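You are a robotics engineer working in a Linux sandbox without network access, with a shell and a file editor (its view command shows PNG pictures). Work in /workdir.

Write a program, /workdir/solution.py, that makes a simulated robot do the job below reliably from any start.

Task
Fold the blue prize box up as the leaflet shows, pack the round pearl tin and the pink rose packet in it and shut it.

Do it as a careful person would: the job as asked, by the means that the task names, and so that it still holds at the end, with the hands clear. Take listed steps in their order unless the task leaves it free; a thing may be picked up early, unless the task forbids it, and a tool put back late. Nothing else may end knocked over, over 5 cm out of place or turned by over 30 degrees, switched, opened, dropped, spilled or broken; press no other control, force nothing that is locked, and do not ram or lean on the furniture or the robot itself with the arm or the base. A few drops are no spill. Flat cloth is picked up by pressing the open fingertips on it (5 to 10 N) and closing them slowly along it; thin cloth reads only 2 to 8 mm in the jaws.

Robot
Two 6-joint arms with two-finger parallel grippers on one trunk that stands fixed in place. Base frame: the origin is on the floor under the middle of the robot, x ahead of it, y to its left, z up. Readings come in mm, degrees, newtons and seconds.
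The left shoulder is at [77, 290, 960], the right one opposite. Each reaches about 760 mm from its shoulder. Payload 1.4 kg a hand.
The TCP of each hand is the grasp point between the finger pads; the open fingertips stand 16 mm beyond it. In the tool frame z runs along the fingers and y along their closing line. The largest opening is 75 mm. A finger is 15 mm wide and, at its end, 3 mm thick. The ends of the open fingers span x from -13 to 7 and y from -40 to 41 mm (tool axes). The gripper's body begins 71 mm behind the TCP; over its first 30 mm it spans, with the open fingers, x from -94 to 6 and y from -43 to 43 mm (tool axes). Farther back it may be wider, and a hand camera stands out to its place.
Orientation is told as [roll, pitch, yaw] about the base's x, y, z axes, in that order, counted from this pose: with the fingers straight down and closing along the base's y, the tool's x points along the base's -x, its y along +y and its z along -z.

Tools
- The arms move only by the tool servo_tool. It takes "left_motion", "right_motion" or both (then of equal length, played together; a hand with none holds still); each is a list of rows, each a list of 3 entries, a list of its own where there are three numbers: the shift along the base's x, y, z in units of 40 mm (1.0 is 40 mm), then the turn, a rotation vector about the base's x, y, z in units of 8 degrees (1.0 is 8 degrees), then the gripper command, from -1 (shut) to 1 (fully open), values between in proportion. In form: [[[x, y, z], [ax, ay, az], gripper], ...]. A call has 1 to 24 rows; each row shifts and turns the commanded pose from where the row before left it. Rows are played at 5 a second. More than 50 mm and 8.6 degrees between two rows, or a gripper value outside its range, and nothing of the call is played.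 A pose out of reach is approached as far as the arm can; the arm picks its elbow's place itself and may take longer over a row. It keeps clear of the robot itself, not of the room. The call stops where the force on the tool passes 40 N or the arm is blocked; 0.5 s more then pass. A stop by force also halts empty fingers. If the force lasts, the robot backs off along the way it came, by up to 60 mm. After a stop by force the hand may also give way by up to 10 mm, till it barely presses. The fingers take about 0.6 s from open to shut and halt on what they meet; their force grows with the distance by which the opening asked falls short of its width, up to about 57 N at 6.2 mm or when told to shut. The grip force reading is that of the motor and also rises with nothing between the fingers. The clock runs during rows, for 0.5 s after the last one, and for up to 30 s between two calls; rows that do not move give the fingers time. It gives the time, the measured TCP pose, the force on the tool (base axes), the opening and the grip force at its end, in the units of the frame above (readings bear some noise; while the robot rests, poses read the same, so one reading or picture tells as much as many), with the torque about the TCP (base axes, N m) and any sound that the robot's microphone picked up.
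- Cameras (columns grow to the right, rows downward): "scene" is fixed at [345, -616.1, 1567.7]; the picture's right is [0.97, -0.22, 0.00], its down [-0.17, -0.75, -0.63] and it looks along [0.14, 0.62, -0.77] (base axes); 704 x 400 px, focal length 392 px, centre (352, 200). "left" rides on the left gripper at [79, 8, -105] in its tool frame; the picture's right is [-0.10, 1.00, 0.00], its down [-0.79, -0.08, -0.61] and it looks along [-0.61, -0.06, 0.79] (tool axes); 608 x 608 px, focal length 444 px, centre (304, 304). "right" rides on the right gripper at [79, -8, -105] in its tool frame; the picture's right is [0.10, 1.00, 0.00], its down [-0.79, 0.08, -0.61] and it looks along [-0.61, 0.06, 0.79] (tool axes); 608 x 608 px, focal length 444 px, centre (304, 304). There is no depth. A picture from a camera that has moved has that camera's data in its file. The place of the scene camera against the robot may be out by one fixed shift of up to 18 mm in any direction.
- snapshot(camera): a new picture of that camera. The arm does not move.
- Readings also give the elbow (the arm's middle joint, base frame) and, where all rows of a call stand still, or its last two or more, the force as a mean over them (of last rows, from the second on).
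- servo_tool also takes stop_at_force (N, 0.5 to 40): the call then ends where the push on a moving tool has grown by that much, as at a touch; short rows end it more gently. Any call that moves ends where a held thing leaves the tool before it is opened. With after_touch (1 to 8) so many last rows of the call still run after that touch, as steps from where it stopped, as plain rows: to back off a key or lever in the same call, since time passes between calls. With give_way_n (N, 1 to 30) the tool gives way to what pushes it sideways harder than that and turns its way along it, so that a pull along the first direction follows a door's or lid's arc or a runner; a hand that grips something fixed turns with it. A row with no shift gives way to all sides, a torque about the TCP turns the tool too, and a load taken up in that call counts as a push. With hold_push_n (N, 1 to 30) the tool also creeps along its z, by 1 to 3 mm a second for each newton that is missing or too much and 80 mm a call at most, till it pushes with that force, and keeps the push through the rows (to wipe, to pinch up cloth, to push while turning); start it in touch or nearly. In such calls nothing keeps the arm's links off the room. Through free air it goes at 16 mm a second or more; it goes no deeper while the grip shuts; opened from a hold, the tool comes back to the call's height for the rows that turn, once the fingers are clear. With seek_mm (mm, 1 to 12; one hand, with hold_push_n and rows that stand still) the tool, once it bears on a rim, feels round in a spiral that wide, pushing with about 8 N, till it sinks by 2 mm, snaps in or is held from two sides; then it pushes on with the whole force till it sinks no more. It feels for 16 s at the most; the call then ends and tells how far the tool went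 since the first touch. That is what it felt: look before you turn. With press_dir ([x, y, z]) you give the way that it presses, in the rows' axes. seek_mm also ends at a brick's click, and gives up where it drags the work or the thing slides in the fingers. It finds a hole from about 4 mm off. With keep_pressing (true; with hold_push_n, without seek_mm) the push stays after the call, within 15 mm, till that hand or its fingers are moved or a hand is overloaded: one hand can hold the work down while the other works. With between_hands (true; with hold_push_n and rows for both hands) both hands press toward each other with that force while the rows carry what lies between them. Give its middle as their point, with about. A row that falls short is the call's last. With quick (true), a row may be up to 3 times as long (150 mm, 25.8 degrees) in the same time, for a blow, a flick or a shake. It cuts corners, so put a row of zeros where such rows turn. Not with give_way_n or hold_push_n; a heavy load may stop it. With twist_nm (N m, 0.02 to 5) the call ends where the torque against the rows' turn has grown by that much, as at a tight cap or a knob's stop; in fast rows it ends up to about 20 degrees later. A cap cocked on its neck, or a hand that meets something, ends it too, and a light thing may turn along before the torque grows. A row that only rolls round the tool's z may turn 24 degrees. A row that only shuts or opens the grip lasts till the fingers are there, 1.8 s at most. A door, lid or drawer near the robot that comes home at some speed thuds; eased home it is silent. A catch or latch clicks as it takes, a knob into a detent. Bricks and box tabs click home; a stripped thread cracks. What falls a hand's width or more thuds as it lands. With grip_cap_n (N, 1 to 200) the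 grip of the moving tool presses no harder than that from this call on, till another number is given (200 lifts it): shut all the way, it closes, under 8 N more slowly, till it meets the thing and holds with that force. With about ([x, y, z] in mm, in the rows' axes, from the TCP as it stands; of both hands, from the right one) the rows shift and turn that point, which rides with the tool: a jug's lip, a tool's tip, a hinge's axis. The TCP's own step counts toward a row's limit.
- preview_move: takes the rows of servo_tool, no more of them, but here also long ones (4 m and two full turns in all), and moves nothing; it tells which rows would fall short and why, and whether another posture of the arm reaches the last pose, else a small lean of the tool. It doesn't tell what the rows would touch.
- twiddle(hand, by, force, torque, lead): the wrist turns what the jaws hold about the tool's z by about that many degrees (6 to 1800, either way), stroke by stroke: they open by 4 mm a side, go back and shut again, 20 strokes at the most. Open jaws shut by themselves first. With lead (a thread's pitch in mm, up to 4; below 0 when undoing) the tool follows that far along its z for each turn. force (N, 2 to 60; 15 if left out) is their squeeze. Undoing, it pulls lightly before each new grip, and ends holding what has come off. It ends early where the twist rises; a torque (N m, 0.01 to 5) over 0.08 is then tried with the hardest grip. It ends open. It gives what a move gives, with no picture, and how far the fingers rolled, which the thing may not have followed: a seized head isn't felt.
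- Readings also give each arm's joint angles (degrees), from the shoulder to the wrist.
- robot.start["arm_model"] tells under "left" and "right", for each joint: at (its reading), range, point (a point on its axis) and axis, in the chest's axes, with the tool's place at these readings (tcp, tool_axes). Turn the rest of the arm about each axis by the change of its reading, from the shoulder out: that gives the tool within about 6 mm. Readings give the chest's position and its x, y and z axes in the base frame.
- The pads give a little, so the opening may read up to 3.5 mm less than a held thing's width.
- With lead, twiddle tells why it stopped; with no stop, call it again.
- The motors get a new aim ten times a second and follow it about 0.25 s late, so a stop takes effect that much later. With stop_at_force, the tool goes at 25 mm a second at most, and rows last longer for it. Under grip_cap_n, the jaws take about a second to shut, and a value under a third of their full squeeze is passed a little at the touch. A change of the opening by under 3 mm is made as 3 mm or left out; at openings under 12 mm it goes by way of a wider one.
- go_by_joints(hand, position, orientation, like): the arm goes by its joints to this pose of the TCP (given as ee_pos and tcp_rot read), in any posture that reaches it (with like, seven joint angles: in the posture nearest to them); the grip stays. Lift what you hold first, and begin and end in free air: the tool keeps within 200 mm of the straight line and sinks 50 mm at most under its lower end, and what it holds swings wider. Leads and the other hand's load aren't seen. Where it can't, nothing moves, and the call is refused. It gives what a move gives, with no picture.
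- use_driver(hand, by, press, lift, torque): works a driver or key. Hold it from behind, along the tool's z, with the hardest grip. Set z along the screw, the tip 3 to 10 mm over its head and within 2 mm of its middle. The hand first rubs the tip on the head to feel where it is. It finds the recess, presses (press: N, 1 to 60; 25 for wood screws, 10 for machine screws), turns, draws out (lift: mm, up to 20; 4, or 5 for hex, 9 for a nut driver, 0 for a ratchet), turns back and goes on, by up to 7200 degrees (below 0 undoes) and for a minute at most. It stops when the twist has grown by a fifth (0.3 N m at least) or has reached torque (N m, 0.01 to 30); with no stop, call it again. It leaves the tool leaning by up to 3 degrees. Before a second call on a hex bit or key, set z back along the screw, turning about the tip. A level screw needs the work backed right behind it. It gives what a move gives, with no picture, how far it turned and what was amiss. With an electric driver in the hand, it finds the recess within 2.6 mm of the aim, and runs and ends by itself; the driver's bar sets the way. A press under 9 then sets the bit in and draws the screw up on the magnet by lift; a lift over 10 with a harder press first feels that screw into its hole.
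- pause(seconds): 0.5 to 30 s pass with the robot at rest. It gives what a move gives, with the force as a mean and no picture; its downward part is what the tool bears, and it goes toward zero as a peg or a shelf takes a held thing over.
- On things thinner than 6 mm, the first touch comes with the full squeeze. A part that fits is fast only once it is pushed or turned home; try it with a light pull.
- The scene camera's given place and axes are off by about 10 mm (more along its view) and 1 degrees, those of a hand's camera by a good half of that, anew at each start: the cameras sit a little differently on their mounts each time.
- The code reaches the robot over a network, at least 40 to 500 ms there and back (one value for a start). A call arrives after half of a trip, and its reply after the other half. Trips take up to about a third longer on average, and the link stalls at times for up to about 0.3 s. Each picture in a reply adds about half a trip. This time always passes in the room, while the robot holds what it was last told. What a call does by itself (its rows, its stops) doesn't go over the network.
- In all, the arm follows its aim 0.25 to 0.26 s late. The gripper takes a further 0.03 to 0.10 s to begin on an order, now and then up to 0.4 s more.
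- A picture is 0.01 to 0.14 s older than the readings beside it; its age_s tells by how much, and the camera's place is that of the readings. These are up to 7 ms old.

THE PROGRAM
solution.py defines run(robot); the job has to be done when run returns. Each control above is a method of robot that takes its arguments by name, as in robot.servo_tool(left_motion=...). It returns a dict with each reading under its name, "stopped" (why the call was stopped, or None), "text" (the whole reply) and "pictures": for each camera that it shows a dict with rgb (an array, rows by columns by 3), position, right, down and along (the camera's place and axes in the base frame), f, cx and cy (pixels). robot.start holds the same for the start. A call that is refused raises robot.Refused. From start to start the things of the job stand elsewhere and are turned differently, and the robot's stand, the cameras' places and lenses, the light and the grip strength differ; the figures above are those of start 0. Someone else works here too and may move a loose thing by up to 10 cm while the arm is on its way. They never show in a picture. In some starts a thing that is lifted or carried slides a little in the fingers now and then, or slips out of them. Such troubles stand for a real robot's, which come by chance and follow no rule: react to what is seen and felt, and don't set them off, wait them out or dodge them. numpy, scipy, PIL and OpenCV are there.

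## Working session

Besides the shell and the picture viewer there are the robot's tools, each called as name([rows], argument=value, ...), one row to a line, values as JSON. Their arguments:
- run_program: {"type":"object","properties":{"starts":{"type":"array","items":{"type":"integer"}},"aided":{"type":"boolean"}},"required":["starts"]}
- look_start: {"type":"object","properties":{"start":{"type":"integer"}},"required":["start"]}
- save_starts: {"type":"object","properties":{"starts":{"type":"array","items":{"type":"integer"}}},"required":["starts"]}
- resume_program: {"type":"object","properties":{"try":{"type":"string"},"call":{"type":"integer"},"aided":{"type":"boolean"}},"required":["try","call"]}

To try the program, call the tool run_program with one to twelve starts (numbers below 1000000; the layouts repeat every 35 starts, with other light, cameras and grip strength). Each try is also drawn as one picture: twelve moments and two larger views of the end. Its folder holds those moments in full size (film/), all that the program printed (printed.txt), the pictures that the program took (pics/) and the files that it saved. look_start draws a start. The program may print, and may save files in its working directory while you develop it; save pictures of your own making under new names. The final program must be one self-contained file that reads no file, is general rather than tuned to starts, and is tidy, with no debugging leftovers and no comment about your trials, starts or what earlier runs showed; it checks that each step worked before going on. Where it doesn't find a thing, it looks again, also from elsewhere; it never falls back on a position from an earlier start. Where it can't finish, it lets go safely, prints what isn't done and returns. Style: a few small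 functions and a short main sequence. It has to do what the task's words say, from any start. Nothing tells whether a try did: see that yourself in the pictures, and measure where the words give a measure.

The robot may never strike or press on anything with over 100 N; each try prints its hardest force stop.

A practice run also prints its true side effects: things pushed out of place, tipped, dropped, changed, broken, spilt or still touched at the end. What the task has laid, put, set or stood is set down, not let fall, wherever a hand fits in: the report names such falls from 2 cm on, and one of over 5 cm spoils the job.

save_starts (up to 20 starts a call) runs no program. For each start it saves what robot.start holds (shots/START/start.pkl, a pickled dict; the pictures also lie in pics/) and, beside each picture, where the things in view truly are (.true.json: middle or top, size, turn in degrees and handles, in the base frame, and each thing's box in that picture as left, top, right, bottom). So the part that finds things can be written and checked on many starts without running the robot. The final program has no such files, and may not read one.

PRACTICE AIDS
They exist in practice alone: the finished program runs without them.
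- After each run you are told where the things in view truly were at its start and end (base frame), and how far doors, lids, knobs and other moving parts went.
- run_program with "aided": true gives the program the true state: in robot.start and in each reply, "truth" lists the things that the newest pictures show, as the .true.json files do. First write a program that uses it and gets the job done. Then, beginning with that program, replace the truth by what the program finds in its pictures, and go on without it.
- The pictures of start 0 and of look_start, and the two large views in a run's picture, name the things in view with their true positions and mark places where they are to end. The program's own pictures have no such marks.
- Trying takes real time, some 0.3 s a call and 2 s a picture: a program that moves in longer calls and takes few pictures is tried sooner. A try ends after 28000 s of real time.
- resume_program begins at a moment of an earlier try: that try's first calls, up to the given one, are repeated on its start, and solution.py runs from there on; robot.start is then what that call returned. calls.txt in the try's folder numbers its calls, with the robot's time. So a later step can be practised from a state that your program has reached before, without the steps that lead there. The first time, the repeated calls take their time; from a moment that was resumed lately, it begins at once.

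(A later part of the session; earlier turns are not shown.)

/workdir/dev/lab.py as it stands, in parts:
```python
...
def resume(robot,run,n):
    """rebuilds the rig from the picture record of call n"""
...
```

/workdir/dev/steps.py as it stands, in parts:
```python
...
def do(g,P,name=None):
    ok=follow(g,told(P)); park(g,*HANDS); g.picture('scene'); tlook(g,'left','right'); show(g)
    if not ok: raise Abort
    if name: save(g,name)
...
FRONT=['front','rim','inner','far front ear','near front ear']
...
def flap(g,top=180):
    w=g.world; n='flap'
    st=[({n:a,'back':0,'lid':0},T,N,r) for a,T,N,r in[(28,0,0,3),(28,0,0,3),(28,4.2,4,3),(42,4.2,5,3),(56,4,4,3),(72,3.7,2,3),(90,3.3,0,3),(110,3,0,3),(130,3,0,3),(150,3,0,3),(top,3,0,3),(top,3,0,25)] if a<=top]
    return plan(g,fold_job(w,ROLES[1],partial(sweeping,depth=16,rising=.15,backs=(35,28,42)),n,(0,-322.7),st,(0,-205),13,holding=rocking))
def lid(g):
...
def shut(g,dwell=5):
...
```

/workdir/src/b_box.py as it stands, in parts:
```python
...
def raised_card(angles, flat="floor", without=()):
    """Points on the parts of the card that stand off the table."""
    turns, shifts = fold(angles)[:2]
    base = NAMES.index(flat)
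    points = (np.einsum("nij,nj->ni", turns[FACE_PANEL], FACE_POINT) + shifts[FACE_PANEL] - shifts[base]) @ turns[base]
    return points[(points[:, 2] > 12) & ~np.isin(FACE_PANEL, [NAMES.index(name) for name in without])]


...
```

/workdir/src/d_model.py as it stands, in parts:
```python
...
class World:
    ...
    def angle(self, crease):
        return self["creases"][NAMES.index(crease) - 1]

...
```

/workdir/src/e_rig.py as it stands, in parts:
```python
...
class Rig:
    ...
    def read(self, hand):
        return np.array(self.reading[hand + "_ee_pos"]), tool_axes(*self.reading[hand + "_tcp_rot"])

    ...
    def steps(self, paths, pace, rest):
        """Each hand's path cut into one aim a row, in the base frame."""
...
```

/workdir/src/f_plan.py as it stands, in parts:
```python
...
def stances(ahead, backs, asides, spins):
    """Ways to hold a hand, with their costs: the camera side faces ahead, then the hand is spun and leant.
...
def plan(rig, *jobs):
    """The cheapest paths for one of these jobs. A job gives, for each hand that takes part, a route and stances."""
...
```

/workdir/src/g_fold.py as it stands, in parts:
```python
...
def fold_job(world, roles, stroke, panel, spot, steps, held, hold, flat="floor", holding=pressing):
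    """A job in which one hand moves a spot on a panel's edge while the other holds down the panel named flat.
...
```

```bash
cd /workdir; cat src/e_rig.py src/f_plan.py
```

```text
# ---------------------------------------------------------------- moving

class Aim:
    """Where a hand's fingertips are to be, how wide apart, what force they are to exert, and in how many rows.
    Along way, the force is adjusted until they get there. Along feel, they find out where the card truly is."""

    def __init__(self, tip, axes, opening=0.0, push=(0, 0, 0), rows=1, way=None, feel=None):
        self.tip, self.axes, self.opening, self.push = np.array(tip, float), axes, opening, np.array(push, float)
        self.rows, self.way, self.feel = rows, way, feel

    def towards(self, other, share):
        return Aim(self.tip + share * (other.tip - self.tip),
                   turn(share * turn_vector(other.axes @ self.axes.T)) @ self.axes,
                   self.opening + share * (other.opening - self.opening), self.push + share * (other.push - self.push))

    def placed(self, origin, frame):
        return Aim(origin + frame @ self.tip, frame @ self.axes, self.opening, frame @ self.push, self.rows)

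    def but(self, shift=0, **changes):
        return Aim(**{**vars(self), "tip": self.tip + shift, "rows": 1, "way": None, "feel": None, **changes})


def row_moves(poses):
    return np.array([((b[0] - a[0]) / 40, turn_vector(b[1] @ a[1].T) / 8) for a, b in zip(poses, poses[1:])])


def row(shift, spin, opening):
    return [shift.tolist(), spin.tolist(), float(opening / 37.5 - 1)]


class Rig:
    """The robot, moved by the true places of its fingertips."""

    def __init__(self, robot):
        self.robot, self.reading, self.world = robot, robot.start, World(robot.start)
        self.command, self.aim, self.lead, self.obstacles = {}, {}, {}, np.zeros((1, 3))
        for hand in HANDS:
            self.settle(hand, 75)

    def settle(self, hand, opening):
        """Takes the place where a hand has come to rest as its aim."""
        position, axes = self.world.true_pose(hand, *self.read(hand))
        self.command[hand], self.lead[hand] = self.read(hand), np.zeros(6)
        self.aim[hand] = Aim(position + axes @ TIP, axes, opening)

    def read(self, hand):
        return np.array(self.reading[hand + "_ee_pos"]), tool_axes(*self.reading[hand + "_tcp_rot"])

    def in_box(self, aim):
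        origin, frame = self.world.box()
        return aim.placed(-frame.T @ origin, frame.T)

    def state(self, hand):
        """Where a hand truly is in the box's frame, with its force as the give of its joints tells it."""
        angles = joint_angles(hand, *self.read(hand))[0]
        give = joint_angles(hand, *self.command[hand])[0] - angles - self.lead[hand]
        position, axes = self.world.true_pose(hand, *joint_lines(hand, angles - FLEX * give)[2])
        push = np.linalg.lstsq(give_per_newton(hand, angles) / STICKING[:, None], (1 + FLEX) * give / STICKING,
                               rcond=None)[0]
        return self.in_box(Aim(position + axes @ TIP, axes, self.reading[hand + "_opening"], push))

    def angles_for(self, hand, aim):
        return joint_angles(hand, *self.world.read_pose(hand, aim.tip - aim.axes @ TIP, aim.axes))[0]

    def steps(self, paths, pace, rest):
        """Each hand's path cut into one aim a row, in the base frame."""
        steps = {hand: [self.aim[hand]] for hand in paths}
        for stage in zip(*paths.values()):
            legs = [(steps[hand][-1], aim.placed(*self.world.box())) for hand, aim in zip(paths, stage)]
            count = int(max(max(np.linalg.norm(b.tip - a.tip) / pace, np.linalg.norm(b.push - a.push) / 4, b.rows - 1,
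                                np.linalg.norm(turn_vector(b.axes @ a.axes.T)) / 6) for a, b in legs)) + 1
            for hand, (a, b) in zip(paths, legs):
                steps[hand] += [a.towards(b, (k + 1) / count) for k in range(count)]
        return {hand: aims + aims[-1:] * rest for hand, aims in steps.items()}

    def commands(self, hand, aims):
        """The poses to command so that the soft, sticking joints bring the hand to these aims."""
        angles, poses = [self.angles_for(hand, aim) for aim in aims], [self.command[hand]]
        for aim, before, now in zip(aims[1:], angles, angles[1:]):
            self.lead[hand] = np.clip(self.lead[hand] + 2 * (now - before), -STICKING, STICKING)
            poses.append(joint_lines(hand, now + self.lead[hand] + give_per_newton(hand, now) @ aim.push)[2])
        return poses

    def move(self, paths, pace=30, rest=0, **options):
        """Takes each given hand through its list of aims, pace mm a row; tells whether they went all the way."""
        steps, rows = self.steps(paths, pace, rest), {hand: [] for hand in paths}
        poses = {hand: self.commands(hand, aims) for hand, aims in steps.items()}
        moves = {hand: row_moves(way) for hand, way in poses.items()}
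        parts = np.max([np.linalg.norm(way, axis=2) / (1.2, 1.05) for way in moves.values()], axis=(0, 2)) // 1 + 1
        for hand in paths:
            for (shift, spin), aim, count in zip(moves[hand], steps[hand][1:], parts.astype(int)):
                rows[hand] += [row(shift / count, spin / count, aim.opening)] * count
        for first in range(0, len(rows[hand]), 24):
            self.reading = self.robot.servo_tool(**{hand + "_motion": rows[hand][first:first + 24] for hand in rows},
                                                 **options)
            if self.reading["stopped"] or "out of reach" in self.reading["text"]:
                for hand in paths:
                    self.settle(hand, steps[hand][-1].opening)
                return False
        for hand in paths:
            self.command[hand], self.aim[hand] = poses[hand][-1], steps[hand][-1]
        return True

    def objection(self, paths):
        """Why the robot would not take the hands through these aims, if so."""
        motions = {}
        for hand, path in paths.items():
            aims = [path[k].placed(*self.world.box()) for k in np.unique(np.linspace(0, len(path) - 1, 24, dtype=int))]
            poses = [self.command[hand]]
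            for aim in aims:
                angles = self.angles_for(hand, aim)
                poses.append(joint_lines(hand, angles + give_per_newton(hand, angles) @ aim.push)[2])
            motions[hand + "_motion"] = [row(*move, aim.opening) for move, aim in zip(row_moves(poses), aims)]
        lines = self.robot.preview_move(**motions)["text"].splitlines()
        return " ".join(line for line in lines if "fall short" in line)

    def go(self, hand, *aims, **options):
        return self.move({hand: aims}, **options)

    def picture(self, camera):
        return self.robot.snapshot(camera=camera)["pictures"][camera]

    def look(self, camera):
        return self.world.see_box(camera, self.picture(camera))


# ---------------------------------------------------------------- choosing how to hold the hands

BEAM = vec(-100, -450, 800), vec(152, 450, 855)     # corners of the beam that carries the arms
ARM_GAP = 30
MOST_LEAD = 110     # the robot calls an arm blocked when its command leads it by much more


def aim_angles(hand, aim):
    return joint_angles(hand, aim.tip - aim.axes @ TIP, aim.axes)[0]


def arm_balls(hand, angles, opening):
    """Centres and radii of balls that fill an arm, the fingers first."""
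    directions, points, (position, axes) = joint_lines(hand, angles)
    rods = [((1.5, side * (opening / 2 + 1), 13, 3), (x, side * (opening / 2 + 12), -62, 12))
            for side in (1, -1) for x in (-6, -38, -70)]
    rods += [((x, -32, -80, 13), (x, 32, -80, 13)) for x in (-8, -44, -80)]
    rods += [((-44, 0, -105, 30), (-44, 0, -170, 30)), ((-20, 0, -118, 6), (87, 8 * HANDS[hand], -115, 17))]
    rods = np.array(rods)
    rods[..., :3] = rods[..., :3] @ axes.T + position
    motor = directions[4] * HANDS[hand]
    links = [(points[4] + 30 * motor, points[4] + 62 * motor), (points[3], points[4] + 45 * motor),
             (points[3] - 12 * directions[3], points[3] + 12 * directions[3]), (points[3], points[2])]
    rods = np.r_[rods, np.insert(links, 3, 34, axis=2)]
    return np.linspace(rods[:, 0], rods[:, 1], 7, axis=1).reshape(-1, 4)


def gap_between(balls, others):
    return np.min(cdist(balls[:, :3], others[:, :3]) - balls[:, 3:] - others[:, 3], initial=99)


def body_gap(hand, balls):
    centres, radii = balls[:-14, :3], balls[:-14, 3]
    return min(np.min(np.linalg.norm(centres - np.clip(centres, *BEAM), axis=1) - radii) - 4,
               np.min(np.linalg.norm((centres - arm_root(hand))[:, :2], axis=1) - radii) - 75)


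def stances(ahead, backs, asides, spins):
    """Ways to hold a hand, with their costs: the camera side faces ahead, then the hand is spun and leant.
    The first lean of each list is the best one."""
    upright = np.c_[ahead, np.cross(-Z, ahead), -Z]
    return [(((back - backs[0]) / 15) ** 2 + ((aside - asides[0]) / 20) ** 2,
             turn(np.cross(ahead, Z) * back) @ turn(ahead * aside) @ turn(Z * spin) @ upright)
            for back, aside, spin in product(backs, asides, spins)]


def by_joints(hand, start, end, count):
    """Aims on the way from one aim to another when every joint turns evenly."""
    way = np.linspace(aim_angles(hand, start), aim_angles(hand, end), count + 1)[1:]
    evenly = np.linspace((start.tip[2], start.opening), (end.tip[2], end.opening), count + 1)[1:]
    poses = [joint_lines(hand, angles)[2] for angles in way]
    return [Aim((*(position + axes @ TIP)[:2], height), axes, opening)
            for (position, axes), (height, opening) in zip(poses, evenly)]


def above(aim, height=85):
    return aim.but(Z * max(height - aim.tip[2], 15), push=0 * Z)


def parked(rig, hand):
    side = HANDS[hand]
    return Aim((310, 310 * side, rig.world.box()[0][2] + 150), tool_axes(0, 0, -55 * side), 75)


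def fits(rig, hand, path, card):
    """What it costs an arm to follow a path and the balls that it sweeps; None if it cannot."""
    box = rig.world.box()
    aims = [aim.placed(*box) for aim in path[:2:-2] + path[2::-1] + [above(path[0])]]
    swept, spare = [], 99
    for aim in aims + by_joints(hand, aims[-1], parked(rig, hand), 9)[:5]:
        angles = aim_angles(hand, aim)
        pushing = angles + give_per_newton(hand, angles) @ aim.push
        spare = min(spare, *(np.minimum(angles, pushing) - JOINT_MIN), *(JOINT_MAX - np.maximum(angles, pushing)))
        if spare < 4:
            return None
        balls = arm_balls(hand, angles, aim.opening)
        spare = min(spare, body_gap(hand, balls), 2 * np.min(card.query(balls[:, :3], distance_upper_bound=90)[0] - balls[:, 3]),
                    np.min((balls[:, 2] - balls[:, 3])[balls[:, 3] > 11]) - box[0][2] - 10)
        swept.append(balls)
        if aim.push.any():
            swept.append(arm_balls(hand, pushing, aim.opening) - (0, 0, 0, 12))
            lead = np.linalg.norm(joint_lines(hand, pushing)[2][0] + aim.axes @ TIP - aim.tip)
            spare = min(spare, body_gap(hand, swept[-1]) - 18, (MOST_LEAD - lead) / 2)
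        if spare < 4:
            return None
    return 12 / spare, np.concatenate(swept)


def options(rig, hand, route, choices, card):
    """The paths that a hand can follow clear of the card, cheapest first. route gives the path for a stance."""
    origin, frame = rig.world.box()
    card = cKDTree(np.r_[card @ frame.T + origin, rig.obstacles])
    found = []
    for cost, axes in choices:
        path = route(axes)
        fit = fits(rig, hand, path, card)
        if fit:
            found.append((cost + fit[0], path, fit[1]))
    return sorted(found, key=lambda option: option[0])


def approach(rig, hand, aim):
    """Aims that take a hand through free air to this one."""
    return [rig.in_box(step) for step in by_joints(hand, rig.aim[hand], aim.placed(*rig.world.box()), 4)]


def letting_go(aim, opening):
    return [aim.but(push=0 * Z, opening=opening, rows=4), above(aim.but(opening=opening))]


def whole_paths(rig, paths):
    """The paths with their ways in and out; a hand that is done first stays till the other is."""
    length = max(map(len, paths.values()))
    return {hand: approach(rig, hand, above(path[0])) + [path[0].but(12 * Z), path[0].but(rows=3)] + path[1:]
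            + [path[-1].but()] * (length - len(path)) + letting_go(path[-1], max(path[0].opening, path[-1].opening))
            for hand, path in paths.items()}


def plan(rig, *jobs):
    """The cheapest paths for one of these jobs. A job gives, for each hand that takes part, a route and stances."""
    choices = [(sum(option[0] for option in chosen), job, chosen) for job in jobs
               for chosen in product(*[options(rig, hand, *job[hand]) for hand in job])]
    gap, refused = ARM_GAP, []
    for _, job, chosen in sorted(choices, key=lambda choice: choice[0])[:6000]:
        _, paths, balls = zip(*chosen)
        if any(path in refused for path in paths):
            continue
        if len(balls) == 1 or (gap_between(balls[0][::3], balls[1][::3]) > gap < gap_between(*balls)):
            whole = whole_paths(rig, dict(zip(job, paths)))
            objection = rig.objection(whole)
            if not objection:
                return whole
            if "other arm" in objection:
                gap = max(gap + 2, gap_between(balls[0], balls[-1]) - 5)
            else:
                refused += [path for hand, path in zip(job, paths) if hand in objection]
    raise Failed("the hands cannot get at it")


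def follow(rig, paths):
    """Plays a plan. Where a finger slips off or is held up, the hands are lifted and the answer is False."""
    lead, *helpers = sorted(paths, key=lambda hand: -sum(aim.way is not None for aim in paths[hand]))
    first, extra, offset = 0, 0 * Z, 0 * Z
    for k, aim in enumerate(paths[lead]):
        if aim.way is None and aim.feel is None and k + 1 < len(paths[lead]):
            continue
        way, feel = (0 * Z if direction is None else direction for direction in (aim.way, aim.feel))
        for again in range(3):
            stage = {lead: [step.but(offset, push=step.push + extra * step.push.any(), rows=2 if again else step.rows)
                            for step in paths[lead][first:k + 1]]}
            for hand in helpers:
                stage[hand] = [hold.but(push=(*(-0.8 * step.push[:2] * hold.push.any()), hold.push[2]), rows=1 if again else hold.rows)
                               for hold, step in zip(paths[hand][first:], stage[lead])]
            moved, first = rig.move(stage, pace=40), k
            miss = aim.tip + offset - rig.state(lead).tip
            DEBUG(rig, lead, '%d x(%.1f,%.1f,%.1f) m(%.0f,%.0f,%.0f)' % (k - 4, *extra, *miss))
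            if not moved and "left the tool" in rig.reading["text"]:
                continue
            extra = np.clip(extra + 0.08 * miss * way.any(), -4, 4)
            if not moved or miss @ way < 5 or np.linalg.norm(miss) > 30:
                break
        if not moved or miss @ way > 12 or abs(miss @ feel) > 16 or np.linalg.norm(miss) > 30:
            for hand in (lead, *helpers):
                rig.go(hand, *letting_go(rig.state(hand), paths[hand][-1].opening))
            return False
        first, offset = k + 1, offset - feel * (miss @ feel)
    return True


def travel(rig, aims):
    if not rig.move({hand: approach(rig, hand, aim) for hand, aim in aims.items()}, pace=40, rest=1):
        raise Failed("an arm was held up on its way")


def park(rig, *hands):
    travel(rig, {hand: rig.in_box(parked(rig, hand)) for hand in hands})
```

```bash
cd /workdir; cat src/g_fold.py dev/steps.py
```

```text
# ---------------------------------------------------------------- folding

SIDEWAYS = (0, 10, -10, 20, -20, 30, -30)
ROLES = (("left", "right"), ("right", "left"))


def finger_ribs(axes, ahead, opening):
    """The long edges of the shut fingers, or of the hindmost open finger's pad: lower ends and slants."""
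    faces = [(-np.sign(axes[:, 1] @ ahead) * opening / 2, 0)] if opening else [(-2.2, -0.22), (2.2, 0.22)]
    ribs = np.array([((x, y, 0), (dx, dy, -1)) for (x, dx), (y, dy) in product([(4.5, 0), (-4.5, -1)], faces)]) @ axes.T
    return ribs[:, 0], ribs[:, 1] / np.maximum(ribs[:, 1, 2:], 0.1)


def leaning_on(axes, edge, depth, ahead, opening=0):
    """Where the fingertips are when they touch an edge ahead of them and reach depth mm below it."""
    ends, slants = finger_ribs(axes, ahead, opening)
    level = np.min(ends[:, 2]) + depth
    return edge - ahead * np.max((ends + slants * np.maximum(level - ends[:, 2:], 0)) @ ahead) - Z * level


def pressing(spot, hand, push):
    """The route and stances of a hand that holds the card down."""
    def route(axes):
        return [Aim((*spot, CARD + 3), axes), Aim((*spot, CARD), axes, push=push)]
    return route, stances(-HANDS[hand] * Y, (20, 0, 10, 30, 40), (0, 15, -15, 30, -30), range(0, 360, 30))


def rocking(spot, hand, push):
    """The route and stances of a hand that lowers the raised lid onto the other's finger, then holds it down."""
    press, choices = pressing(spot, hand, push)

    def route(axes):
        near, pressed = press(axes)
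        return [near.but(65 * Z)] * 3 + [near.but(9 * Z, rows=6), pressed.but(push=push, rows=6)]
    return route, choices


def clamping(spot, hand, push):
    """The route and stances of a hand that holds a side wall upright."""
    def route(axes):
        place = Aim((*spot, 20), axes, 40)
        return [place, place.but(opening=0, rows=5), place.but(opening=0, push=push)]
    return route, stances(-HANDS[hand] * Y, (20, 10, 30, 40), [8 * HANDS[hand] * -np.sign(spot[0])], (0, 180))


def sweeping(arc, depth=None, opening=0, rising=1.5, backs=(16, 8, 0, 24), inset=11):
    """The route and stances of a finger that takes a panel by its edge along an arc.
    With no depth to get under it, the edge is lifted off the table by friction alone."""
    depth = np.clip(arc[0][0][2], 0, 11) if depth is None else depth
    ahead, clearance = -unit(arc[0][1] * (1, 1, 0)), arc[0][0][2] - depth
    bearing = -3 * Z * (abs(clearance) < 1)

    def route(axes):
        path, back = [], max(np.degrees(np.arcsin(axes[:, 2] @ ahead)), 0)
        for edge, out, fold_way, push, rows in arc:
            progress = np.clip((1 + out @ ahead) * rising, 0, 1)
            hand, gap = turn(np.cross(Z, ahead) * back * progress) @ axes, opening * (1 - 0.6 * progress)
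            by_face = leaning_on(hand, edge, depth, ahead, gap)
            by_end = leaning_on(hand, edge - inset * out, 0, ahead, gap)
            if by_face @ ahead < by_end @ ahead:
                path.append(Aim(by_face, hand, gap, push, rows, fold_way))
            else:
                path.append(Aim(by_end, hand, gap, 1.3 * push, rows, fold_way))
        seat, end = path[0], path[-1].but(-15 * fold_way, push=0 * Z, rows=3)
        run_up = (9 + 3 * np.clip(depth - 12, 0, 12) * (inset > 11)) * ahead
        return [seat.but(8 * Z - 1.2 * run_up, push=0 * Z), seat.but(-run_up, push=bearing, rows=3),
                seat.but(push=seat.push + bearing, rows=4, feel=ahead)] + path[1:] + [end, end.but(20 * (Z - ahead), rows=2)]
    if opening:
        least = np.degrees(np.arcsin(np.clip((CARD + 3 - clearance) / opening, -0.2, 1)))
        return route, stances(ahead, least + vec(5, 0, 12), SIDEWAYS, (90, -90))
    choices = stances(ahead, backs, SIDEWAYS, (90, -90)) + stances(ahead, np.subtract(backs, 9), SIDEWAYS, [0])
    overhangs = [np.max(finger_ribs(axes, ahead, 0)[1] @ ahead) for _, axes in choices]
    return route, [(cost + 20 * max(overhang + 0.1, 0) ** 2, axes)
                   for (cost, axes), overhang in zip(choices, overhangs) if overhang < 0.27]


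def swinging(arc, hand):
    """The route and stances of a finger that swings an upright ear round by its top edge."""
    def route(axes):
        path = []
        for edge, out, fold_way, push, rows in arc:
            tip = leaning_on(axes, edge, 14, unit(fold_way * (1, 1, 0))) + out * (axes @ vec(7, 0, 14) @ out)
            path.append(Aim(tip, axes, 0, push, rows, fold_way))
        return [path[0].but(-14 * path[0].way, push=0 * Z)] * 3 + path[1:] + [path[-1].but(25 * Z - 15 * fold_way, push=0 * Z)]
    return route, stances(-HANDS[hand] * Y, (15, 0, 30), (0, 15, -15), range(0, 360, 30))


def lifting(spot, hand, push):
    """The route and stances of a hand that lifts the box's front a little by a side wall, then holds it down."""
    clamp, choices = clamping(spot, hand, push)

    def route(axes):
        place, shut, pressed = clamp(axes)
        lifted, inward = shut.placed(15 * Z, turn(2.7 * X)).but(rows=3), -np.sign(spot[0])
        upright = pressed.but(2.5 * inward * X, axes=turn(8 * inward * Y) @ axes)
        return [place, shut] + [lifted] * 3 + [shut.but(rows=4)] + [pressed] * 5 + [upright]
    return route, choices


def rolling(arc):
    """The route and stances of a hand that raises the front wall, rolls the inner wall over it and pinches them."""
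    def route(axes):
        back = np.degrees(np.arcsin(-axes[1, 2]))

        def jaws(y, z, opening, lean, *more):
            tilt = turn(-lean * X)
            return Aim(vec(arc[0][0][0], y, z) + tilt @ Y * opening / 2, tilt @ turn(back * X) @ axes, opening, *more)
        path = sweeping(arc, 17, 0, 0.3)[0](axes)[:-2]
        return path[:1] * 2 + path + [
            jaws(83, 84, 42, 20, (0, -3.2, 0), 5, -Y), jaws(67, 82, 42, 20, (0, -4.5, -2), 4, -Y),
            jaws(56, 72, 46, 30, (0, -3, -4), 4, -unit(Y + Z)), jaws(50, 60, 46, 32, (0, -1.5, -5.5), 4, -Z),
            jaws(56, 48, 32, 28, (0, -2.5, -8), 8, -Z), jaws(48, 32, 36, 16, (0, -4, -7), 5, -Z),
            jaws(58, 23, 25, 8, (0, -4, -4), 4, -Z),
            jaws(75, 20, 7, 0, (0, -4, -3), 4), jaws(75, 20, 7, 0, (0, -4, -6), 5, -Y),
            jaws(35, 25, 70, 0, (0, 0, 0), 4), jaws(35, 95, 70, 0)]
    return route, stances(-Y, (30, 22), SIDEWAYS[:5], (90, -90))


def fold_job(world, roles, stroke, panel, spot, steps, held, hold, flat="floor", holding=pressing):
    """A job in which one hand moves a spot on a panel's edge while the other holds down the panel named flat.
    A step gives the crease angles, the force along the fold, the force into the edge and its number of rows."""
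    shapes, arc = [with_angles(world["creases"], step[0]) for step in steps], []
    for angles, (_, lift, press, rows) in zip(shapes, steps):
        edge, out, fold_way = on_panel(angles, panel, spot, flat)
        arc.append((edge, out, fold_way, lift * fold_way - press * out, rows))
    moving = [name for name, row in zip(NAMES, CARRIED_BY - CARRIED_BY[NAMES.index(flat)])
              if np.any(row * np.ptp(shapes, axis=0))]
    gripped = [] if holding in (pressing, rocking) else ["far side" if held[0] > 0 else "near side"]
    against = -0.7 * np.mean([step[3] for step in arc], axis=0) * (1, 1, 0)
    return {roles[0]: (*stroke(arc), raised_card(shapes[0], flat, moving)),
            roles[1]: (*holding(held, roles[1], against - hold * Z),
                       np.concatenate([raised_card(angles, flat, gripped) for angles in shapes]))}


def slide_box(rig, shift, yaw):
    """Drags the card over the table under two fingers."""
    def dragging(hand, spot):
        def route(axes):
            ends = [turn(Z * yaw * share) @ spot + shift * share for share in (0, 0.5, 1)]
            pull = 2.8 * unit(ends[2] - ends[0]) - 5 * Z
            return ([Aim(spot + 4 * Z, axes), Aim(spot, axes, push=-5 * Z)] + [Aim(end, axes, push=pull) for end in ends]
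                    + [Aim(ends[2], axes)])
        return route, pressing(spot, hand, None)[1], raised_card(rig.world["creases"])
    paths = plan(rig, {"left": dragging("left", vec(20, 25, 2)), "right": dragging("right", vec(20, -250, 2))})
    rig.move(paths, pace=15)
    rig.world.state[rig.world.part["box"]] += (*(rig.world.box()[1] @ shift), 0, 0, yaw)
    rig.world.box_may_have_moved(5 + 0.15 * np.linalg.norm(shift), 2 + 0.15 * abs(yaw))


def about(point, rotation_vector):
    """The shift and turn that make up a turn about a point."""
    frame = turn(rotation_vector)
    return point - frame @ point, frame


def handling(spot, moves, dwell=0):
    """The route and stances of a hand that grips a wall of the tray and takes the box through these moves."""
    def route(axes):
        place = Aim((*spot, 22), axes, 45)
        shut = place.but(opening=0, rows=5)
        path = [place, shut] + [shut.placed(*move) for move in moves]
        path[len(path) // 2].rows += dwell
        return path
    return route, stances(-Y if abs(spot[0]) > 80 else X, (15, 5, -5, 27, 35), [0], (0, 180))


from lab import *
ENDS={'near':-1,'far':1}
def tilt(g,where,depth=None):
    flip=ENDS[where]; n=where+' side'; o=('near' if flip>0 else 'far')+' side'; w=g.world; a0=w.angle(n); b=w.angle(o)
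    st=[({n:a0},0,6,3)]+[({n:a,o:b+e},T,6,r) for a,e,T,r in((a0+3,1,.5,3),(14,4,1.3,3),(28,4,1.3,3),(42,5,1.5,3),(42,5,1.5,15),(30,3,.8,3),(18,1,.4,3))]
    return plan(g,*[fold_job(w,r,partial(sweeping,depth=depth,opening=op),o,(-flip*139.4,30*HANDS[r[0]]),st,(105*flip,15*HANDS[r[1]]),12,n) for r in ROLES for op in ((0,75) if b>6 else (0,))])
def sweep(g,where,depth=None,ops=(0,75)):
    flip=ENDS[where]; n=where+' side'; w=g.world; a0=w.angle(n)
    st=[({n:a},T,N,3) for a,T,N in[(a0,0,5),(a0+15,3.8,6),((a0+70)/2,3.8,5),(55,3.8,4),(72,3.8,2),(90,3.5,0),(110,3.3,0),(133,3.3,0)]]+[({n:133},3.3,0,30)]
    return plan(g,*[fold_job(w,r,partial(sweeping,depth=depth,opening=op),n,(flip*139.4,40*HANDS[r[0]]),st,(0,20*HANDS[r[1]]),16) for r in ROLES for op in ops])
def ear(g,n,top=142):
    w=g.world; a0=w.angle(n); flip=ENDS[n.split()[0]]; sy=PANELS[n][1][1]; r=ROLES[int(sy<0)]
    sd=PANELS[n][0]; st=[({n:a0},0,0,3)]+[({n:a,sd:85},1.5,0,3) for a in np.linspace(a0,top,6)[1:]]+[({n:top,sd:85},1.3,0,20)]
    return plan(g,fold_job(w,r,partial(swinging,hand=r[0]),n,(flip*137.5,sy*117),st,(flip*93.5,-sy*50),6,holding=clamping))
def roll(g):
    w=g.world; a0=max(w.angle('front'),11)
    st=[({'front':a0},0,4,3)]+[({'front':a,'rim':b,'inner':c},T,N,r) for a,b,c,T,N,r in((a0-3,5,5,1.5,5,3),(a0,6,6,2.2,5.5,3),(26,9,8,3.2,5.5,4),(45,9,8,3,4,3),(62,8,8,2.5,2,3),(76,8,8,2.3,0,3))]
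    return plan(g,*[fold_job(w,ROLES[0],rolling,'inner',(0,182.4),st,(94*f,-35),12,holding=lifting) for f in (1,-1)])
def do(g,P,name=None):
    ok=follow(g,told(P)); park(g,*HANDS); g.picture('scene'); tlook(g,'left','right'); show(g)
    if not ok: raise Abort
    if name: save(g,name)
def carry(g,x,y,yaw=0):
    w=g.world; o,F=w.box(); shift=F.T@(vec(x,y,o[2])-o); dy=yaw-w['box'][5]
    P=plan(g,{'left':(*handling((0,78),[(shift*s,turn(Z*dy*s)) for s in (.33,.67,1)]),raised_card(w['creases'],without=FRONT))})
    if isinstance(P,str): return P
    g.move(told(P),pace=30); w.state[w.part['box'][[0,1,5]]]=x,y,yaw; park(g,*HANDS); tlook(g,'left','right',shift=5,yaw=2); show(g)
FRONT=['front','rim','inner','far front ear','near front ear']
def wing_tilt(g,where,top=45):
    w=g.world; f=ENDS[where]; n=where+' wing'; A=(0,top/3,top*2/3,top,top,top*2/3,top/2,top/3,8,0)
    moves=[about(vec(90*f,0,1.3),Y*f*a) for a in A]
    route,ch=pressing((105*f,-215),'right',-12*Z)
    card=np.concatenate([raised_card(with_angles(w['creases'],{n:a}),n) for a in (0,top/2,top)])
    return plan(g,{'left':(*handling((0,78),moves,15),raised_card(w['creases'],without=FRONT)),'right':(lambda ax:route(ax)[:1]+route(ax),ch,card)})
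def wing(g,where,depth=None,ops=(0,75),top=150):
    flip=ENDS[where]; n=where+' wing'; w=g.world; a0=w.angle(n)
    st=[({n:a},T,N,3) for a,T,N in[(a0,0,5),(a0+15,4.2,7),((a0+70)/2,4.2,6),(55,4,4),(72,3.7,2),(90,3.2,0),(110,2.8,0),(130,2.8,0),(top,2.8,0)] if a<=top]+[({n:top},2.8,0,25)]
    return plan(g,fold_job(w,ROLES[1],partial(sweeping,depth=depth,opening=0),n,(flip*126.9,-205),st,(flip*10,-170),11),*[fold_job(w,ROLES[1],partial(sweeping,depth=depth,opening=op),n,(flip*126.9,-205),st,(0,-170),11) for op in ops[1:]])
def back_tilt(g,top=45):
    w=g.world; moves=[about(vec(0,-81.5,1.3),X*a) for a in (top/3,top*2/3,top,top,top*2/3,top/3,5,0)]
    return plan(g,*[{'left':(*handling((91.5*f,-10),moves,15),raised_card(w['creases'],without=[e+' side']))} for e,f in ENDS.items()])
def flap(g,top=180):
    w=g.world; n='flap'
    st=[({n:a,'back':0,'lid':0},T,N,r) for a,T,N,r in[(28,0,0,3),(28,0,0,3),(28,4.2,4,3),(42,4.2,5,3),(56,4,4,3),(72,3.7,2,3),(90,3.3,0,3),(110,3,0,3),(130,3,0,3),(150,3,0,3),(top,3,0,3),(top,3,0,25)] if a<=top]
    return plan(g,fold_job(w,ROLES[1],partial(sweeping,depth=16,rising=.15,backs=(35,28,42)),n,(0,-322.7),st,(0,-205),13,holding=rocking))
def lid(g):
    w=g.world; b0,l0=w.angle('back'),w.angle('lid')
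    S=[(b0,l0,0,0,3)]+[(b,l0+l,1,.8,4) for b,l in((25,4),(45,8),(65,10),(85,12)) if b>b0+5]+[(90,22,1.5,.3,4)]
    n=len(S); S+=[(90,22,1.5,.3,1)]*2+[(90,40,1.6,.3,4),(90,52,1.6,.3,4),(90,52,1.6,.3,15),(75,42,.5,0,4),(55,34,0,0,4)]
    st=[({'back':b,'lid':l},T,N,r) for b,l,T,N,r in S]
    job=fold_job(w,ROLES[1],partial(sweeping,depth=22,rising=.25,backs=(35,28,42),inset=70),'lid',(0,-282.7),st,(0,0),5)
    def route(axes):
        def jaws(y,z,opening,lean,**k):
            t=turn(-lean*X); return Aim(vec(0,y,z)-t@Y*opening/2,t@axes,opening,**k)
        place=Aim((0,78,26),axes,40); on=place.but(opening=0,push=-3*Z); guide=jaws(83,33,27,45,push=-.1*Z)
        return [place,place.but(opening=0,rows=5)]+[on]*n+[jaws(83,28,27,4,push=-.1*Z,rows=3),guide]
    job['left']=(route,stances(-Y,[0],SIDEWAYS[:5],[90,-90]),raised_card(w['creases'],without=FRONT))
    return plan(g,job)
def shut(g,dwell=5):
    w=g.world; b0,l0=w.angle('back'),w.angle('lid')
    S=[(b0,l0,0,0,3)]+[(b0+(90-b0)*s,l0+(55-l0)*s,1*s,.3*s,4) for s in (.25,.5,.75,1)]+[(90,64,1.8,.3,4),(90,70,1.8,.3,4)]
    n=len(S); S+=[(90,70,1.5,.3,1)]*2+[(90,70,1,-.5,1)]*2+[(90,75,1.8,-.5,4),(90,80,2,-.5,4),(90,80,2,0,1),(90,85,3,0,4),(90,90,4,0,4),(90,90,7,0,dwell)]
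    st=[({'back':b,'lid':l},T,N,r) for b,l,T,N,r in S]
    job=fold_job(w,ROLES[1],partial(sweeping,depth=60,rising=.25,backs=(42,35,50),inset=60),'lid',(0,-282.7),st,(0,0),5)
    def route(axes):
        stop=Aim((0,88,36),axes,70,-.1*Z)
        return [stop.but(10*Y,push=0*Z)]+[stop]*(n+1)+[Aim((0,y,z),axes,70,-p*Z,r) for y,z,p,r in((108,40,0,1),(105,86,0,1),(85,78,.1,4),(71,71,.1,4),(72,60,.1,1),(72,58,.1,1),(100,60,0,1))]
    job['left']=(route,stances(-Y,(25,32,18),[0],[0]),raised_card(w['creases'],without=FRONT))
    return plan(g,job)
```

```bash
cd /workdir; cat dev/core.py dev/lab.py dev/dry.py dev/t2.py dev/sh.py dev/L dev/ov.py
```

```text
import glob,pickle
HOOK=[]
def DEBUG(*a):
    for f in HOOK: f(*a)
for _f in sorted(glob.glob('/workdir/src/[a-y]_*.py')): exec(compile(open(_f).read(),_f,'exec'))
np.set_printoptions(suppress=True,linewidth=200)
def overlay(w,cam,pic,gain=1.3):
    im=cv2.convertScaleAbs(pic['rgb'],alpha=gain); v=w.box_view(cam,pic)
    T,S=fold(w['creases'])[:2]; P=np.einsum('nij,nj->ni',T[EDGE_PANEL],EDGE_POINT)+S[EDGE_PANEL]; u=v.pixels(P[1::6]); u=u[v.holds(u)].astype(int); im[u[:,1],u[:,0]]=(255,255,0)
    for p in card_outline(pic)[0].astype(int): im[p[1],p[0]]=(0,255,0)
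    u=expected_outline(v,w['creases'])[1]; u=u[v.holds(u)].astype(int); im[u[:,1],u[:,0]]=(255,0,0)
    return im if cam=='scene' else im[::-1,::-1].copy()
from core import *
import copy
LOG=open('log.txt','w')
def log(*a): print(*[np.round(x,1) if isinstance(x,(np.ndarray,float)) else x for x in a],file=LOG,flush=True)
TN={'front':'front wall','rim':'wall top','inner':'inner wall','back':'back wall','lid':'lid','flap':'lid flap'}
SH={n:''.join(w[0] for w in n.split()).upper() if ' ' in n else n for n in NAMES}
class Spy:
    """wraps the robot: counts calls, keeps truth and pictures"""
    def __init__(s,robot): s.r=robot; s.start=robot.start; s.Refused=robot.Refused; s.n=0; s.T={}; s.rec=[]; s.note(robot.start); s.rig=None
    def note(s,r):
        for t in r.get('truth',[]): s.T[t['name']]=t
        s.seen={t['name'] for t in r.get('truth',[])}
    def __getattr__(s,name):
        def call(**k):
            r=getattr(s.r,name)(**k); s.n+=1; s.note(r)
            if name=='snapshot':
                with open('rec.pkl','ab') as f: pickle.dump(dict(cam=k['camera'],n=s.n,pic=r['pictures'][k['camera']],truth=dict(s.T),seen=s.seen,world=copy.deepcopy(s.rig.world.__dict__),rig={k:v for k,v in s.rig.__dict__.items() if k not in('robot','reading','world')},reading={k:v for k,v in s.rig.reading.items() if k not in('pictures','truth')}),f)
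            elif name=='preview_move':
                if 'fall short' in r['text']: log('   ?',r['text'].replace(' hand would fall short','').replace('the arm would meet ','').split('; short')[0][:90])
            else:
                with open('reads.pkl','ab') as f: pickle.dump(dict({k:v for k,v in r.items() if k not in('pictures','truth','text')},n=s.n),f)
                for h in HANDS:
                    F=np.linalg.norm(r[h+'_wrist_force'])
                    if F>28: log('   F',s.n,h,np.round(r[h+'_wrist_force']),'q3',r[h+'_joint angles'][3])
                extra=[l.replace('out of reach, approached as far as the arm can','OOR') for l in r['text'].split('\n') if not any(l.startswith(x) for x in('stops so far','time_s','left_','right_','chest','left joints','right joints'))]
                if extra: log('   !',s.n,extra)
            return r
        return call
def true_angles(T,seen=None):
    mir=abs(T['blue prize box']['yaw'])<90; out={}
    for n in NAMES[1:]:
        t=TN.get(n) or n.replace('far','right' if mir else 'left').replace('near ','left ' if mir else 'right ').replace('wing','lid wing')
        t='blue prize box '+t
        if t in (seen if seen is not None else T): out[n]=T[t]['now']
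    return out
def true_box(T):
    b=T['blue prize box']; mir=abs(b['yaw'])<90
    return vec(b['centre'][0],-b['centre'][1],-b['yaw']) if mir else vec(b['centre'][0],b['centre'][1],b['yaw']%360-180)
LAST={}
def show(rig,hand=None,tag=''):
    spy=rig.robot
    while not isinstance(spy,Spy): spy=spy.robot
    a=[spy.n,tag]
    for h in ([hand] if isinstance(hand,str) else hand or []):
        st=rig.state(h); a+=[h[0]+'(%.0f,%.0f,%.0f)'%tuple(st.tip)]+(['o',st.opening] if abs(st.opening-rig.aim[h].opening)>2 else [])
    if 'blue prize box' in spy.T:
        b=spy.T['blue prize box']; now={SH[k]:v for k,v in true_angles(spy.T).items()}; now.update(zip(('x','y','yaw'),true_box(spy.T)),tilt=b['tilt'])
            if abs(v-(LAST.get(k,0) if hand else 0))>1.6: a.append(f'{k}={v:.0f}'); LAST[k]=v
    log(*a)
def sync(rig):
    """box pose and creases from truth"""
    spy=rig.robot; rig.world.state[rig.world.part['box'][[0,1,5]]]=true_box(spy.T)+rig.bias
    for k,v in true_angles(spy.T).items(): rig.world.expect(k,v,.3)
def save(rig,name):
    pickle.dump(dict(world=rig.world.__dict__,T=rig.robot.T,**{k:v for k,v in rig.__dict__.items() if k not in('robot','reading','world')}),open(name+'.pkl','wb')); log('SAVED',name,'call',rig.robot.n)
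def begin(robot,path=None,n=0):
    spy=Spy(robot)
    if path:
        d=pickle.load(open(path,'rb')); rig=Rig.__new__(Rig); rig.world=World.__new__(World); rig.world.__dict__=d.pop('world'); spy.T={**d.pop('T'),**spy.T}; rig.__dict__.update(d); rig.robot=spy; rig.reading=robot.start; spy.rig=rig; spy.n=n; rig.__dict__.setdefault('obstacles',np.zeros((1,3)))
        for a in rig.aim.values(): a.rows=1; a.way=None
        return rig
    rig=Rig(spy); spy.rig=rig; w=rig.world; t=true_box(spy.T); w.state[w.part['box']]=(t[0],t[1],750,0,0,t[2])
    views={'left':[((-20,170,150),(-10,5,-40)),((30,110,110),(-25,10,10)),((-60,150,80),(0,-5,-80)),((-60,110,90),(-10,10,0))],
           'right':[((-20,-170,150),(10,5,40)),((30,-120,110),(25,10,-10)),((-60,-150,80),(0,-5,80)),((-60,-130,90),(10,10,0))]}
    for k in range(4):
        P={}
        for h in HANDS:
            a=Aim(views[h][k][0],tool_axes(*views[h][k][1]),75).placed(*w.box())
            while reach_margin(h,a.tip-a.axes@TIP,a.axes)<8: a.tip+=5*unit((arm_root(h)-a.tip)*(1,1,0))
            P[h]=[rig.in_box(a)]
        rig.move(P,rest=2)
        for h in HANDS:
            pic=rig.picture(h)
            if k<2: w.see_fingers(h,pic,75)
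            s=w.see_box(h,pic)
            if s<.7: log('share',h,k,s)
    rig.bias=w['box'][[0,1,5]]-t; log('bias',rig.bias)
    save(rig,'cal'); return rig
class Abort(Exception): pass
def lean(tilt,toward,yaw):
    """hand whose body leans by tilt toward the compass direction (deg, box frame)"""
    d=vec(np.cos(np.radians(toward)),np.sin(np.radians(toward)),0)
    return turn(np.cross(Z,d)*tilt)@tool_axes(0,0,yaw)
def G(rig,hand,*path,tag='',**k):
    ok=rig.go(hand,*path,**k); show(rig,hand,tag)
    if not ok and not rig.reading['stopped']: raise Abort()
    return ok
def guarded(f):
    def run(robot):
        try: f(robot)
        except (Abort,Failed) as e: log('ABORT',e)
    return run
def rpy(R):
    z=-R[:,2]; return f"lean({np.degrees(np.arcsin(z[0])):.0f},{np.degrees(np.arcsin(z[1])):.0f}) yaw {np.degrees(np.arctan2(-R[1,0],-R[0,0])):.0f}"
def told(paths): log('plan',*[h[0]+' '+rpy(p[0].axes) for h,p in paths.items()]); return paths
def tlook(g,*cams,shift=2,yaw=.7):
    for c in cams:
        pic=g.picture(c)
        for k,v in true_angles(g.robot.T).items(): g.world.expect(k,v,.3)
        if c==cams[0]: g.world.box_may_have_moved(shift,yaw)
        s=g.world.see_box(c,pic)
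        if s<.7: log('share',c,s)
    log('look',g.robot.n,g.world['box'][[0,1,5]]-true_box(g.robot.T))
def told(paths): log('plan',*[h[0]+' '+rpy(p[5].axes) for h,p in paths.items()]); return paths
def stepwise(g,paths,hand,every=2,first=6,**k):
    """plays a plan in pieces, logging after each"""
    n=len(paths[hand]); cuts=[0]+list(range(first,n,every))+[n]
    for a,b in zip(cuts,cuts[1:]):
        ok=g.move({h:p[a:b] for h,p in paths.items()},**k); show(g,hand,str(b-4))
        if not ok: raise Abort()
HOOK.append(show)
def records(run):
    D=sorted(glob.glob('/workdir/runs/'+('' if run=='-' else run)+'*'))[-1]
    with open(D+'/rec.pkl','rb') as f:
        while True:
            try: yield pickle.load(f)
            except EOFError: return
def resume(robot,run,n):
    """rebuilds the rig from the picture record of call n"""
    r=[r for r in records(run) if r['n']==n][0]; spy=Spy(robot); rig=Rig.__new__(Rig); rig.world=World.__new__(World); rig.world.__dict__=r['world']
    spy.T={**r['truth'],**spy.T}; rig.robot=spy; rig.reading=r['reading']; spy.rig=rig; spy.n=n
    rig.command,rig.aim,rig.lead,rig.obstacles={},{},{},np.zeros((1,3)); rig.__dict__.update(r.get('rig',{}))
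    for a in rig.aim.values(): a.feel=None
    if not rig.aim:
        for h in HANDS: rig.settle(h,75)
    return rig
from steps import *
import lab,time
lab.LOG=__import__('sys').stdout
START=pickle.load(open('/workdir/shots/15/start.pkl','rb'))
class Dummy: start=START
def dry(x,y,yaw,**ang):
    g=Rig(Dummy()); w=g.world; w.state[w.part['box']]=(x,y,750,0,0,yaw); g.objection=lambda p:''
    inv={v:k for k,v in SH.items()}
    for k,v in ang.items(): w.expect(inv[k],v,.3)
    for h in HANDS: g.aim[h]=parked(g,h)
    return g
def diag(rig,*jobs):
    out=[]
    for job in jobs:
        L=[options(rig,h,*job[h]) for h in job]; s=' '.join(f'{h[0]}:{len(l)}' for h,l in zip(job,L))
        if len(L)==2 and all(L):
            C=sorted(product(*L),key=lambda c:c[0][0]+c[1][0])[:2500]; G=np.array([gap_between(c[0][2][::3],c[1][2][::3]) for c in C]); s+=f' maxgap {G.max():.0f}'
            for c,gp in zip(C,G):
                if gp>45: s+=f' cost {c[0][0]+c[1][0]:.1f} '+' | '.join(rpy(o[1][0].axes).replace('lean','').replace(' yaw ','') for o in c); break
        elif all(L): s+=' '+rpy(L[0][0][1][0].axes)
        out.append(s)
    return ' || '.join(out)
def why(rig,hand,route,choices,card,top=2):
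    box=rig.world.box(); tree=cKDTree(np.r_[card@box[1].T+box[0],rig.obstacles]); R=[]
    for c,axes in choices:
        path=route(axes); aims=[a.placed(*box) for a in path+[above(path[0])]]; aims+=by_joints(hand,aims[-1],parked(rig,hand),9)[:5]; M={}
        def put(k,v,i): M[k]=min(M.get(k,(99,0)),(round(v),i))
        for i,a in enumerate(aims):
            q=aim_angles(hand,a); p=q+give_per_newton(hand,q)@a.push; b=arm_balls(hand,q,a.opening)
            for j in range(6): put(f'q{j+1}',min(min(q[j],p[j])-JOINT_MIN[j],JOINT_MAX[j]-max(q[j],p[j])),i)
            put('body',body_gap(hand,b),i); put('card',2*np.min(tree.query(b[:,:3])[0]-b[:,3]),i); put('table',np.min((b[:,2]-b[:,3])[b[:,3]>11])-760,i)
            if a.push.any(): put('cbody',body_gap(hand,arm_balls(hand,p,a.opening))+2,i); put('lead',(MOST_LEAD-np.linalg.norm(joint_lines(hand,p)[2][0]+a.axes@TIP-a.tip))/2,i)
        R.append((sorted((v,k) for k,v in M.items())[:3],rpy(axes)))
    for r in sorted(R,reverse=True)[:top]: print('   ',hand,r[1],' '.join(f'{k}={v[0]}@{v[1]}' for v,k in r[0]))
def explain(rig,*jobs):
    for job in jobs:
        for h in job:
            if len(options(rig,h,*job[h]))<3: why(rig,h,*job[h])
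    return diag(rig,*jobs)
from dry import *
import steps; steps.plan=explain
for x,y in((350,90),(400,144),(400,0),(350,0),(430,50)):
    g=dry(x,y,0,FS=89,NS=91,FFE=90,NFE=90,FBE=85,NBE=85,front=90,rim=81,inner=98,FW=95,NW=95,flap=101,back=49,lid=38)
    print(x,y,steps.shut(g))
steps.plan=lambda g,j:j
j=steps.shut(g); r,ch,c=j['right']
for a in r(ch[0][1]): print(a.tip.round(),rpy(a.axes),a.push.round(1))
from core import *
import json
from ov import montage
def shot(n):
    S=pickle.load(open(f'/workdir/shots/{n}/start.pkl','rb')); T={}
    for f in glob.glob(f'/workdir/shots/{n}/pics/*.true.json'):
        d=json.load(open(f)); d=d if isinstance(d,list) else d.get('things',d)
        for t in d: T[t['name']]=t
    return S,T
#!/bin/bash
cd /workdir; cat $(ls -d runs/${1}* | tail -1)/log.txt | sed 's/unseen.*//; s/\.0,/,/g; s/  */ /g; s/ x([^)]*)//' | cut -c1-260
# usage: ov.py run|- cols scale mode(raw|ov|fit) n1 n2 ...
import sys
from core import *
def load(run):
    D=sorted(glob.glob('/workdir/runs/'+('' if run=='-' else run)+'*'))[-1]; rec=[]
    with open(D+'/rec.pkl','rb') as f:
        while True:
            try: rec.append(pickle.load(f))
            except EOFError: return rec
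def world(r): w=World.__new__(World); w.__dict__=pickle.loads(pickle.dumps(r['world'])); return w
def montage(ims,cols,sc,out='/workdir/pics/a.png'):
    ims=[cv2.resize(i,None,fx=sc,fy=sc,interpolation=cv2.INTER_AREA if sc<1 else cv2.INTER_CUBIC) for i in ims]; H=max(i.shape[0] for i in ims);W=max(i.shape[1] for i in ims)
    M=np.zeros((H*((len(ims)+cols-1)//cols),W*min(cols,len(ims)),3),'u1')
    for k,i in enumerate(ims): M[k//cols*H:k//cols*H+i.shape[0],k%cols*W:k%cols*W+i.shape[1]]=i
    cv2.imwrite(out,M[...,::-1])
if __name__=='__main__':
    rec=load(sys.argv[1]); ns=[int(a) for a in sys.argv[5:]]; ims=[]
    for r in rec:
        if ns and r['n'] not in ns: continue
        w=world(r)
        if sys.argv[4]=='fit': print(r['n'],w.see_box(r['cam'],r['pic']),w['creases'].round())
        im=overlay(w,r['cam'],r['pic']) if sys.argv[4]!='raw' else cv2.convertScaleAbs(r['pic']['rgb'] if r['cam']=='scene' else r['pic']['rgb'][::-1,::-1],alpha=1.4)
        cv2.putText(im,f"{r['n']} {r['cam']}",(3,22),0,.8,(255,255,0),2); ims.append(im)
    montage(ims,int(sys.argv[2]),float(sys.argv[3]))
```

```bash
cd /workdir; python3 - <<'E'
s=open('dev/steps.py').read()
a=s.index('def lid(g):'); b=s.index('def shut(')
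s=s[:a]+'''def lid(g):
    w=g.world; b0,l0=w.angle('back'),w.angle('lid')
    S=[(b0,l0,0,0,3)]+[(b,l0+l,1,.8,4) for b,l in((25,4),(45,8),(65,10),(85,12)) if b>b0+5]+[(90,22,1.5,.3,4),(90,32,1.6,.3,4),(90,32,1.6,.3,15),(75,26,.5,0,4),(52,18,0,0,4)]
    st=[({'back':b,'lid':l},T,N,r) for b,l,T,N,r in S]
    job=fold_job(w,ROLES[1],partial(sweeping,depth=22,rising=.25,backs=(35,28,42),inset=70),'lid',(0,-282.7),st,(0,0),5)
    def route(axes):
        place=Aim((0,78,26),axes,40)
        return [place,place.but(opening=0,rows=5),place.but(opening=0,push=-3*Z)]
    job['left']=(route,stances(-Y,[0],SIDEWAYS[:5],[90,-90]),raised_card(w['creases'],without=FRONT))
    return plan(g,job)
'''+s[b:]
open('dev/steps.py','w').write(s)
E
cat > solution.py <<'E'
import sys; sys.path.insert(0,'/workdir/dev')
from steps import *
@guarded
def run(robot):
    g=resume(robot,'047',253); w=g.world
    HOOK.clear()
    do(g,flap(g,122))
    HOOK.append(show)
    do(g,lid(g))
    do(g,shut(g))
E
```

```text
(no output)
```

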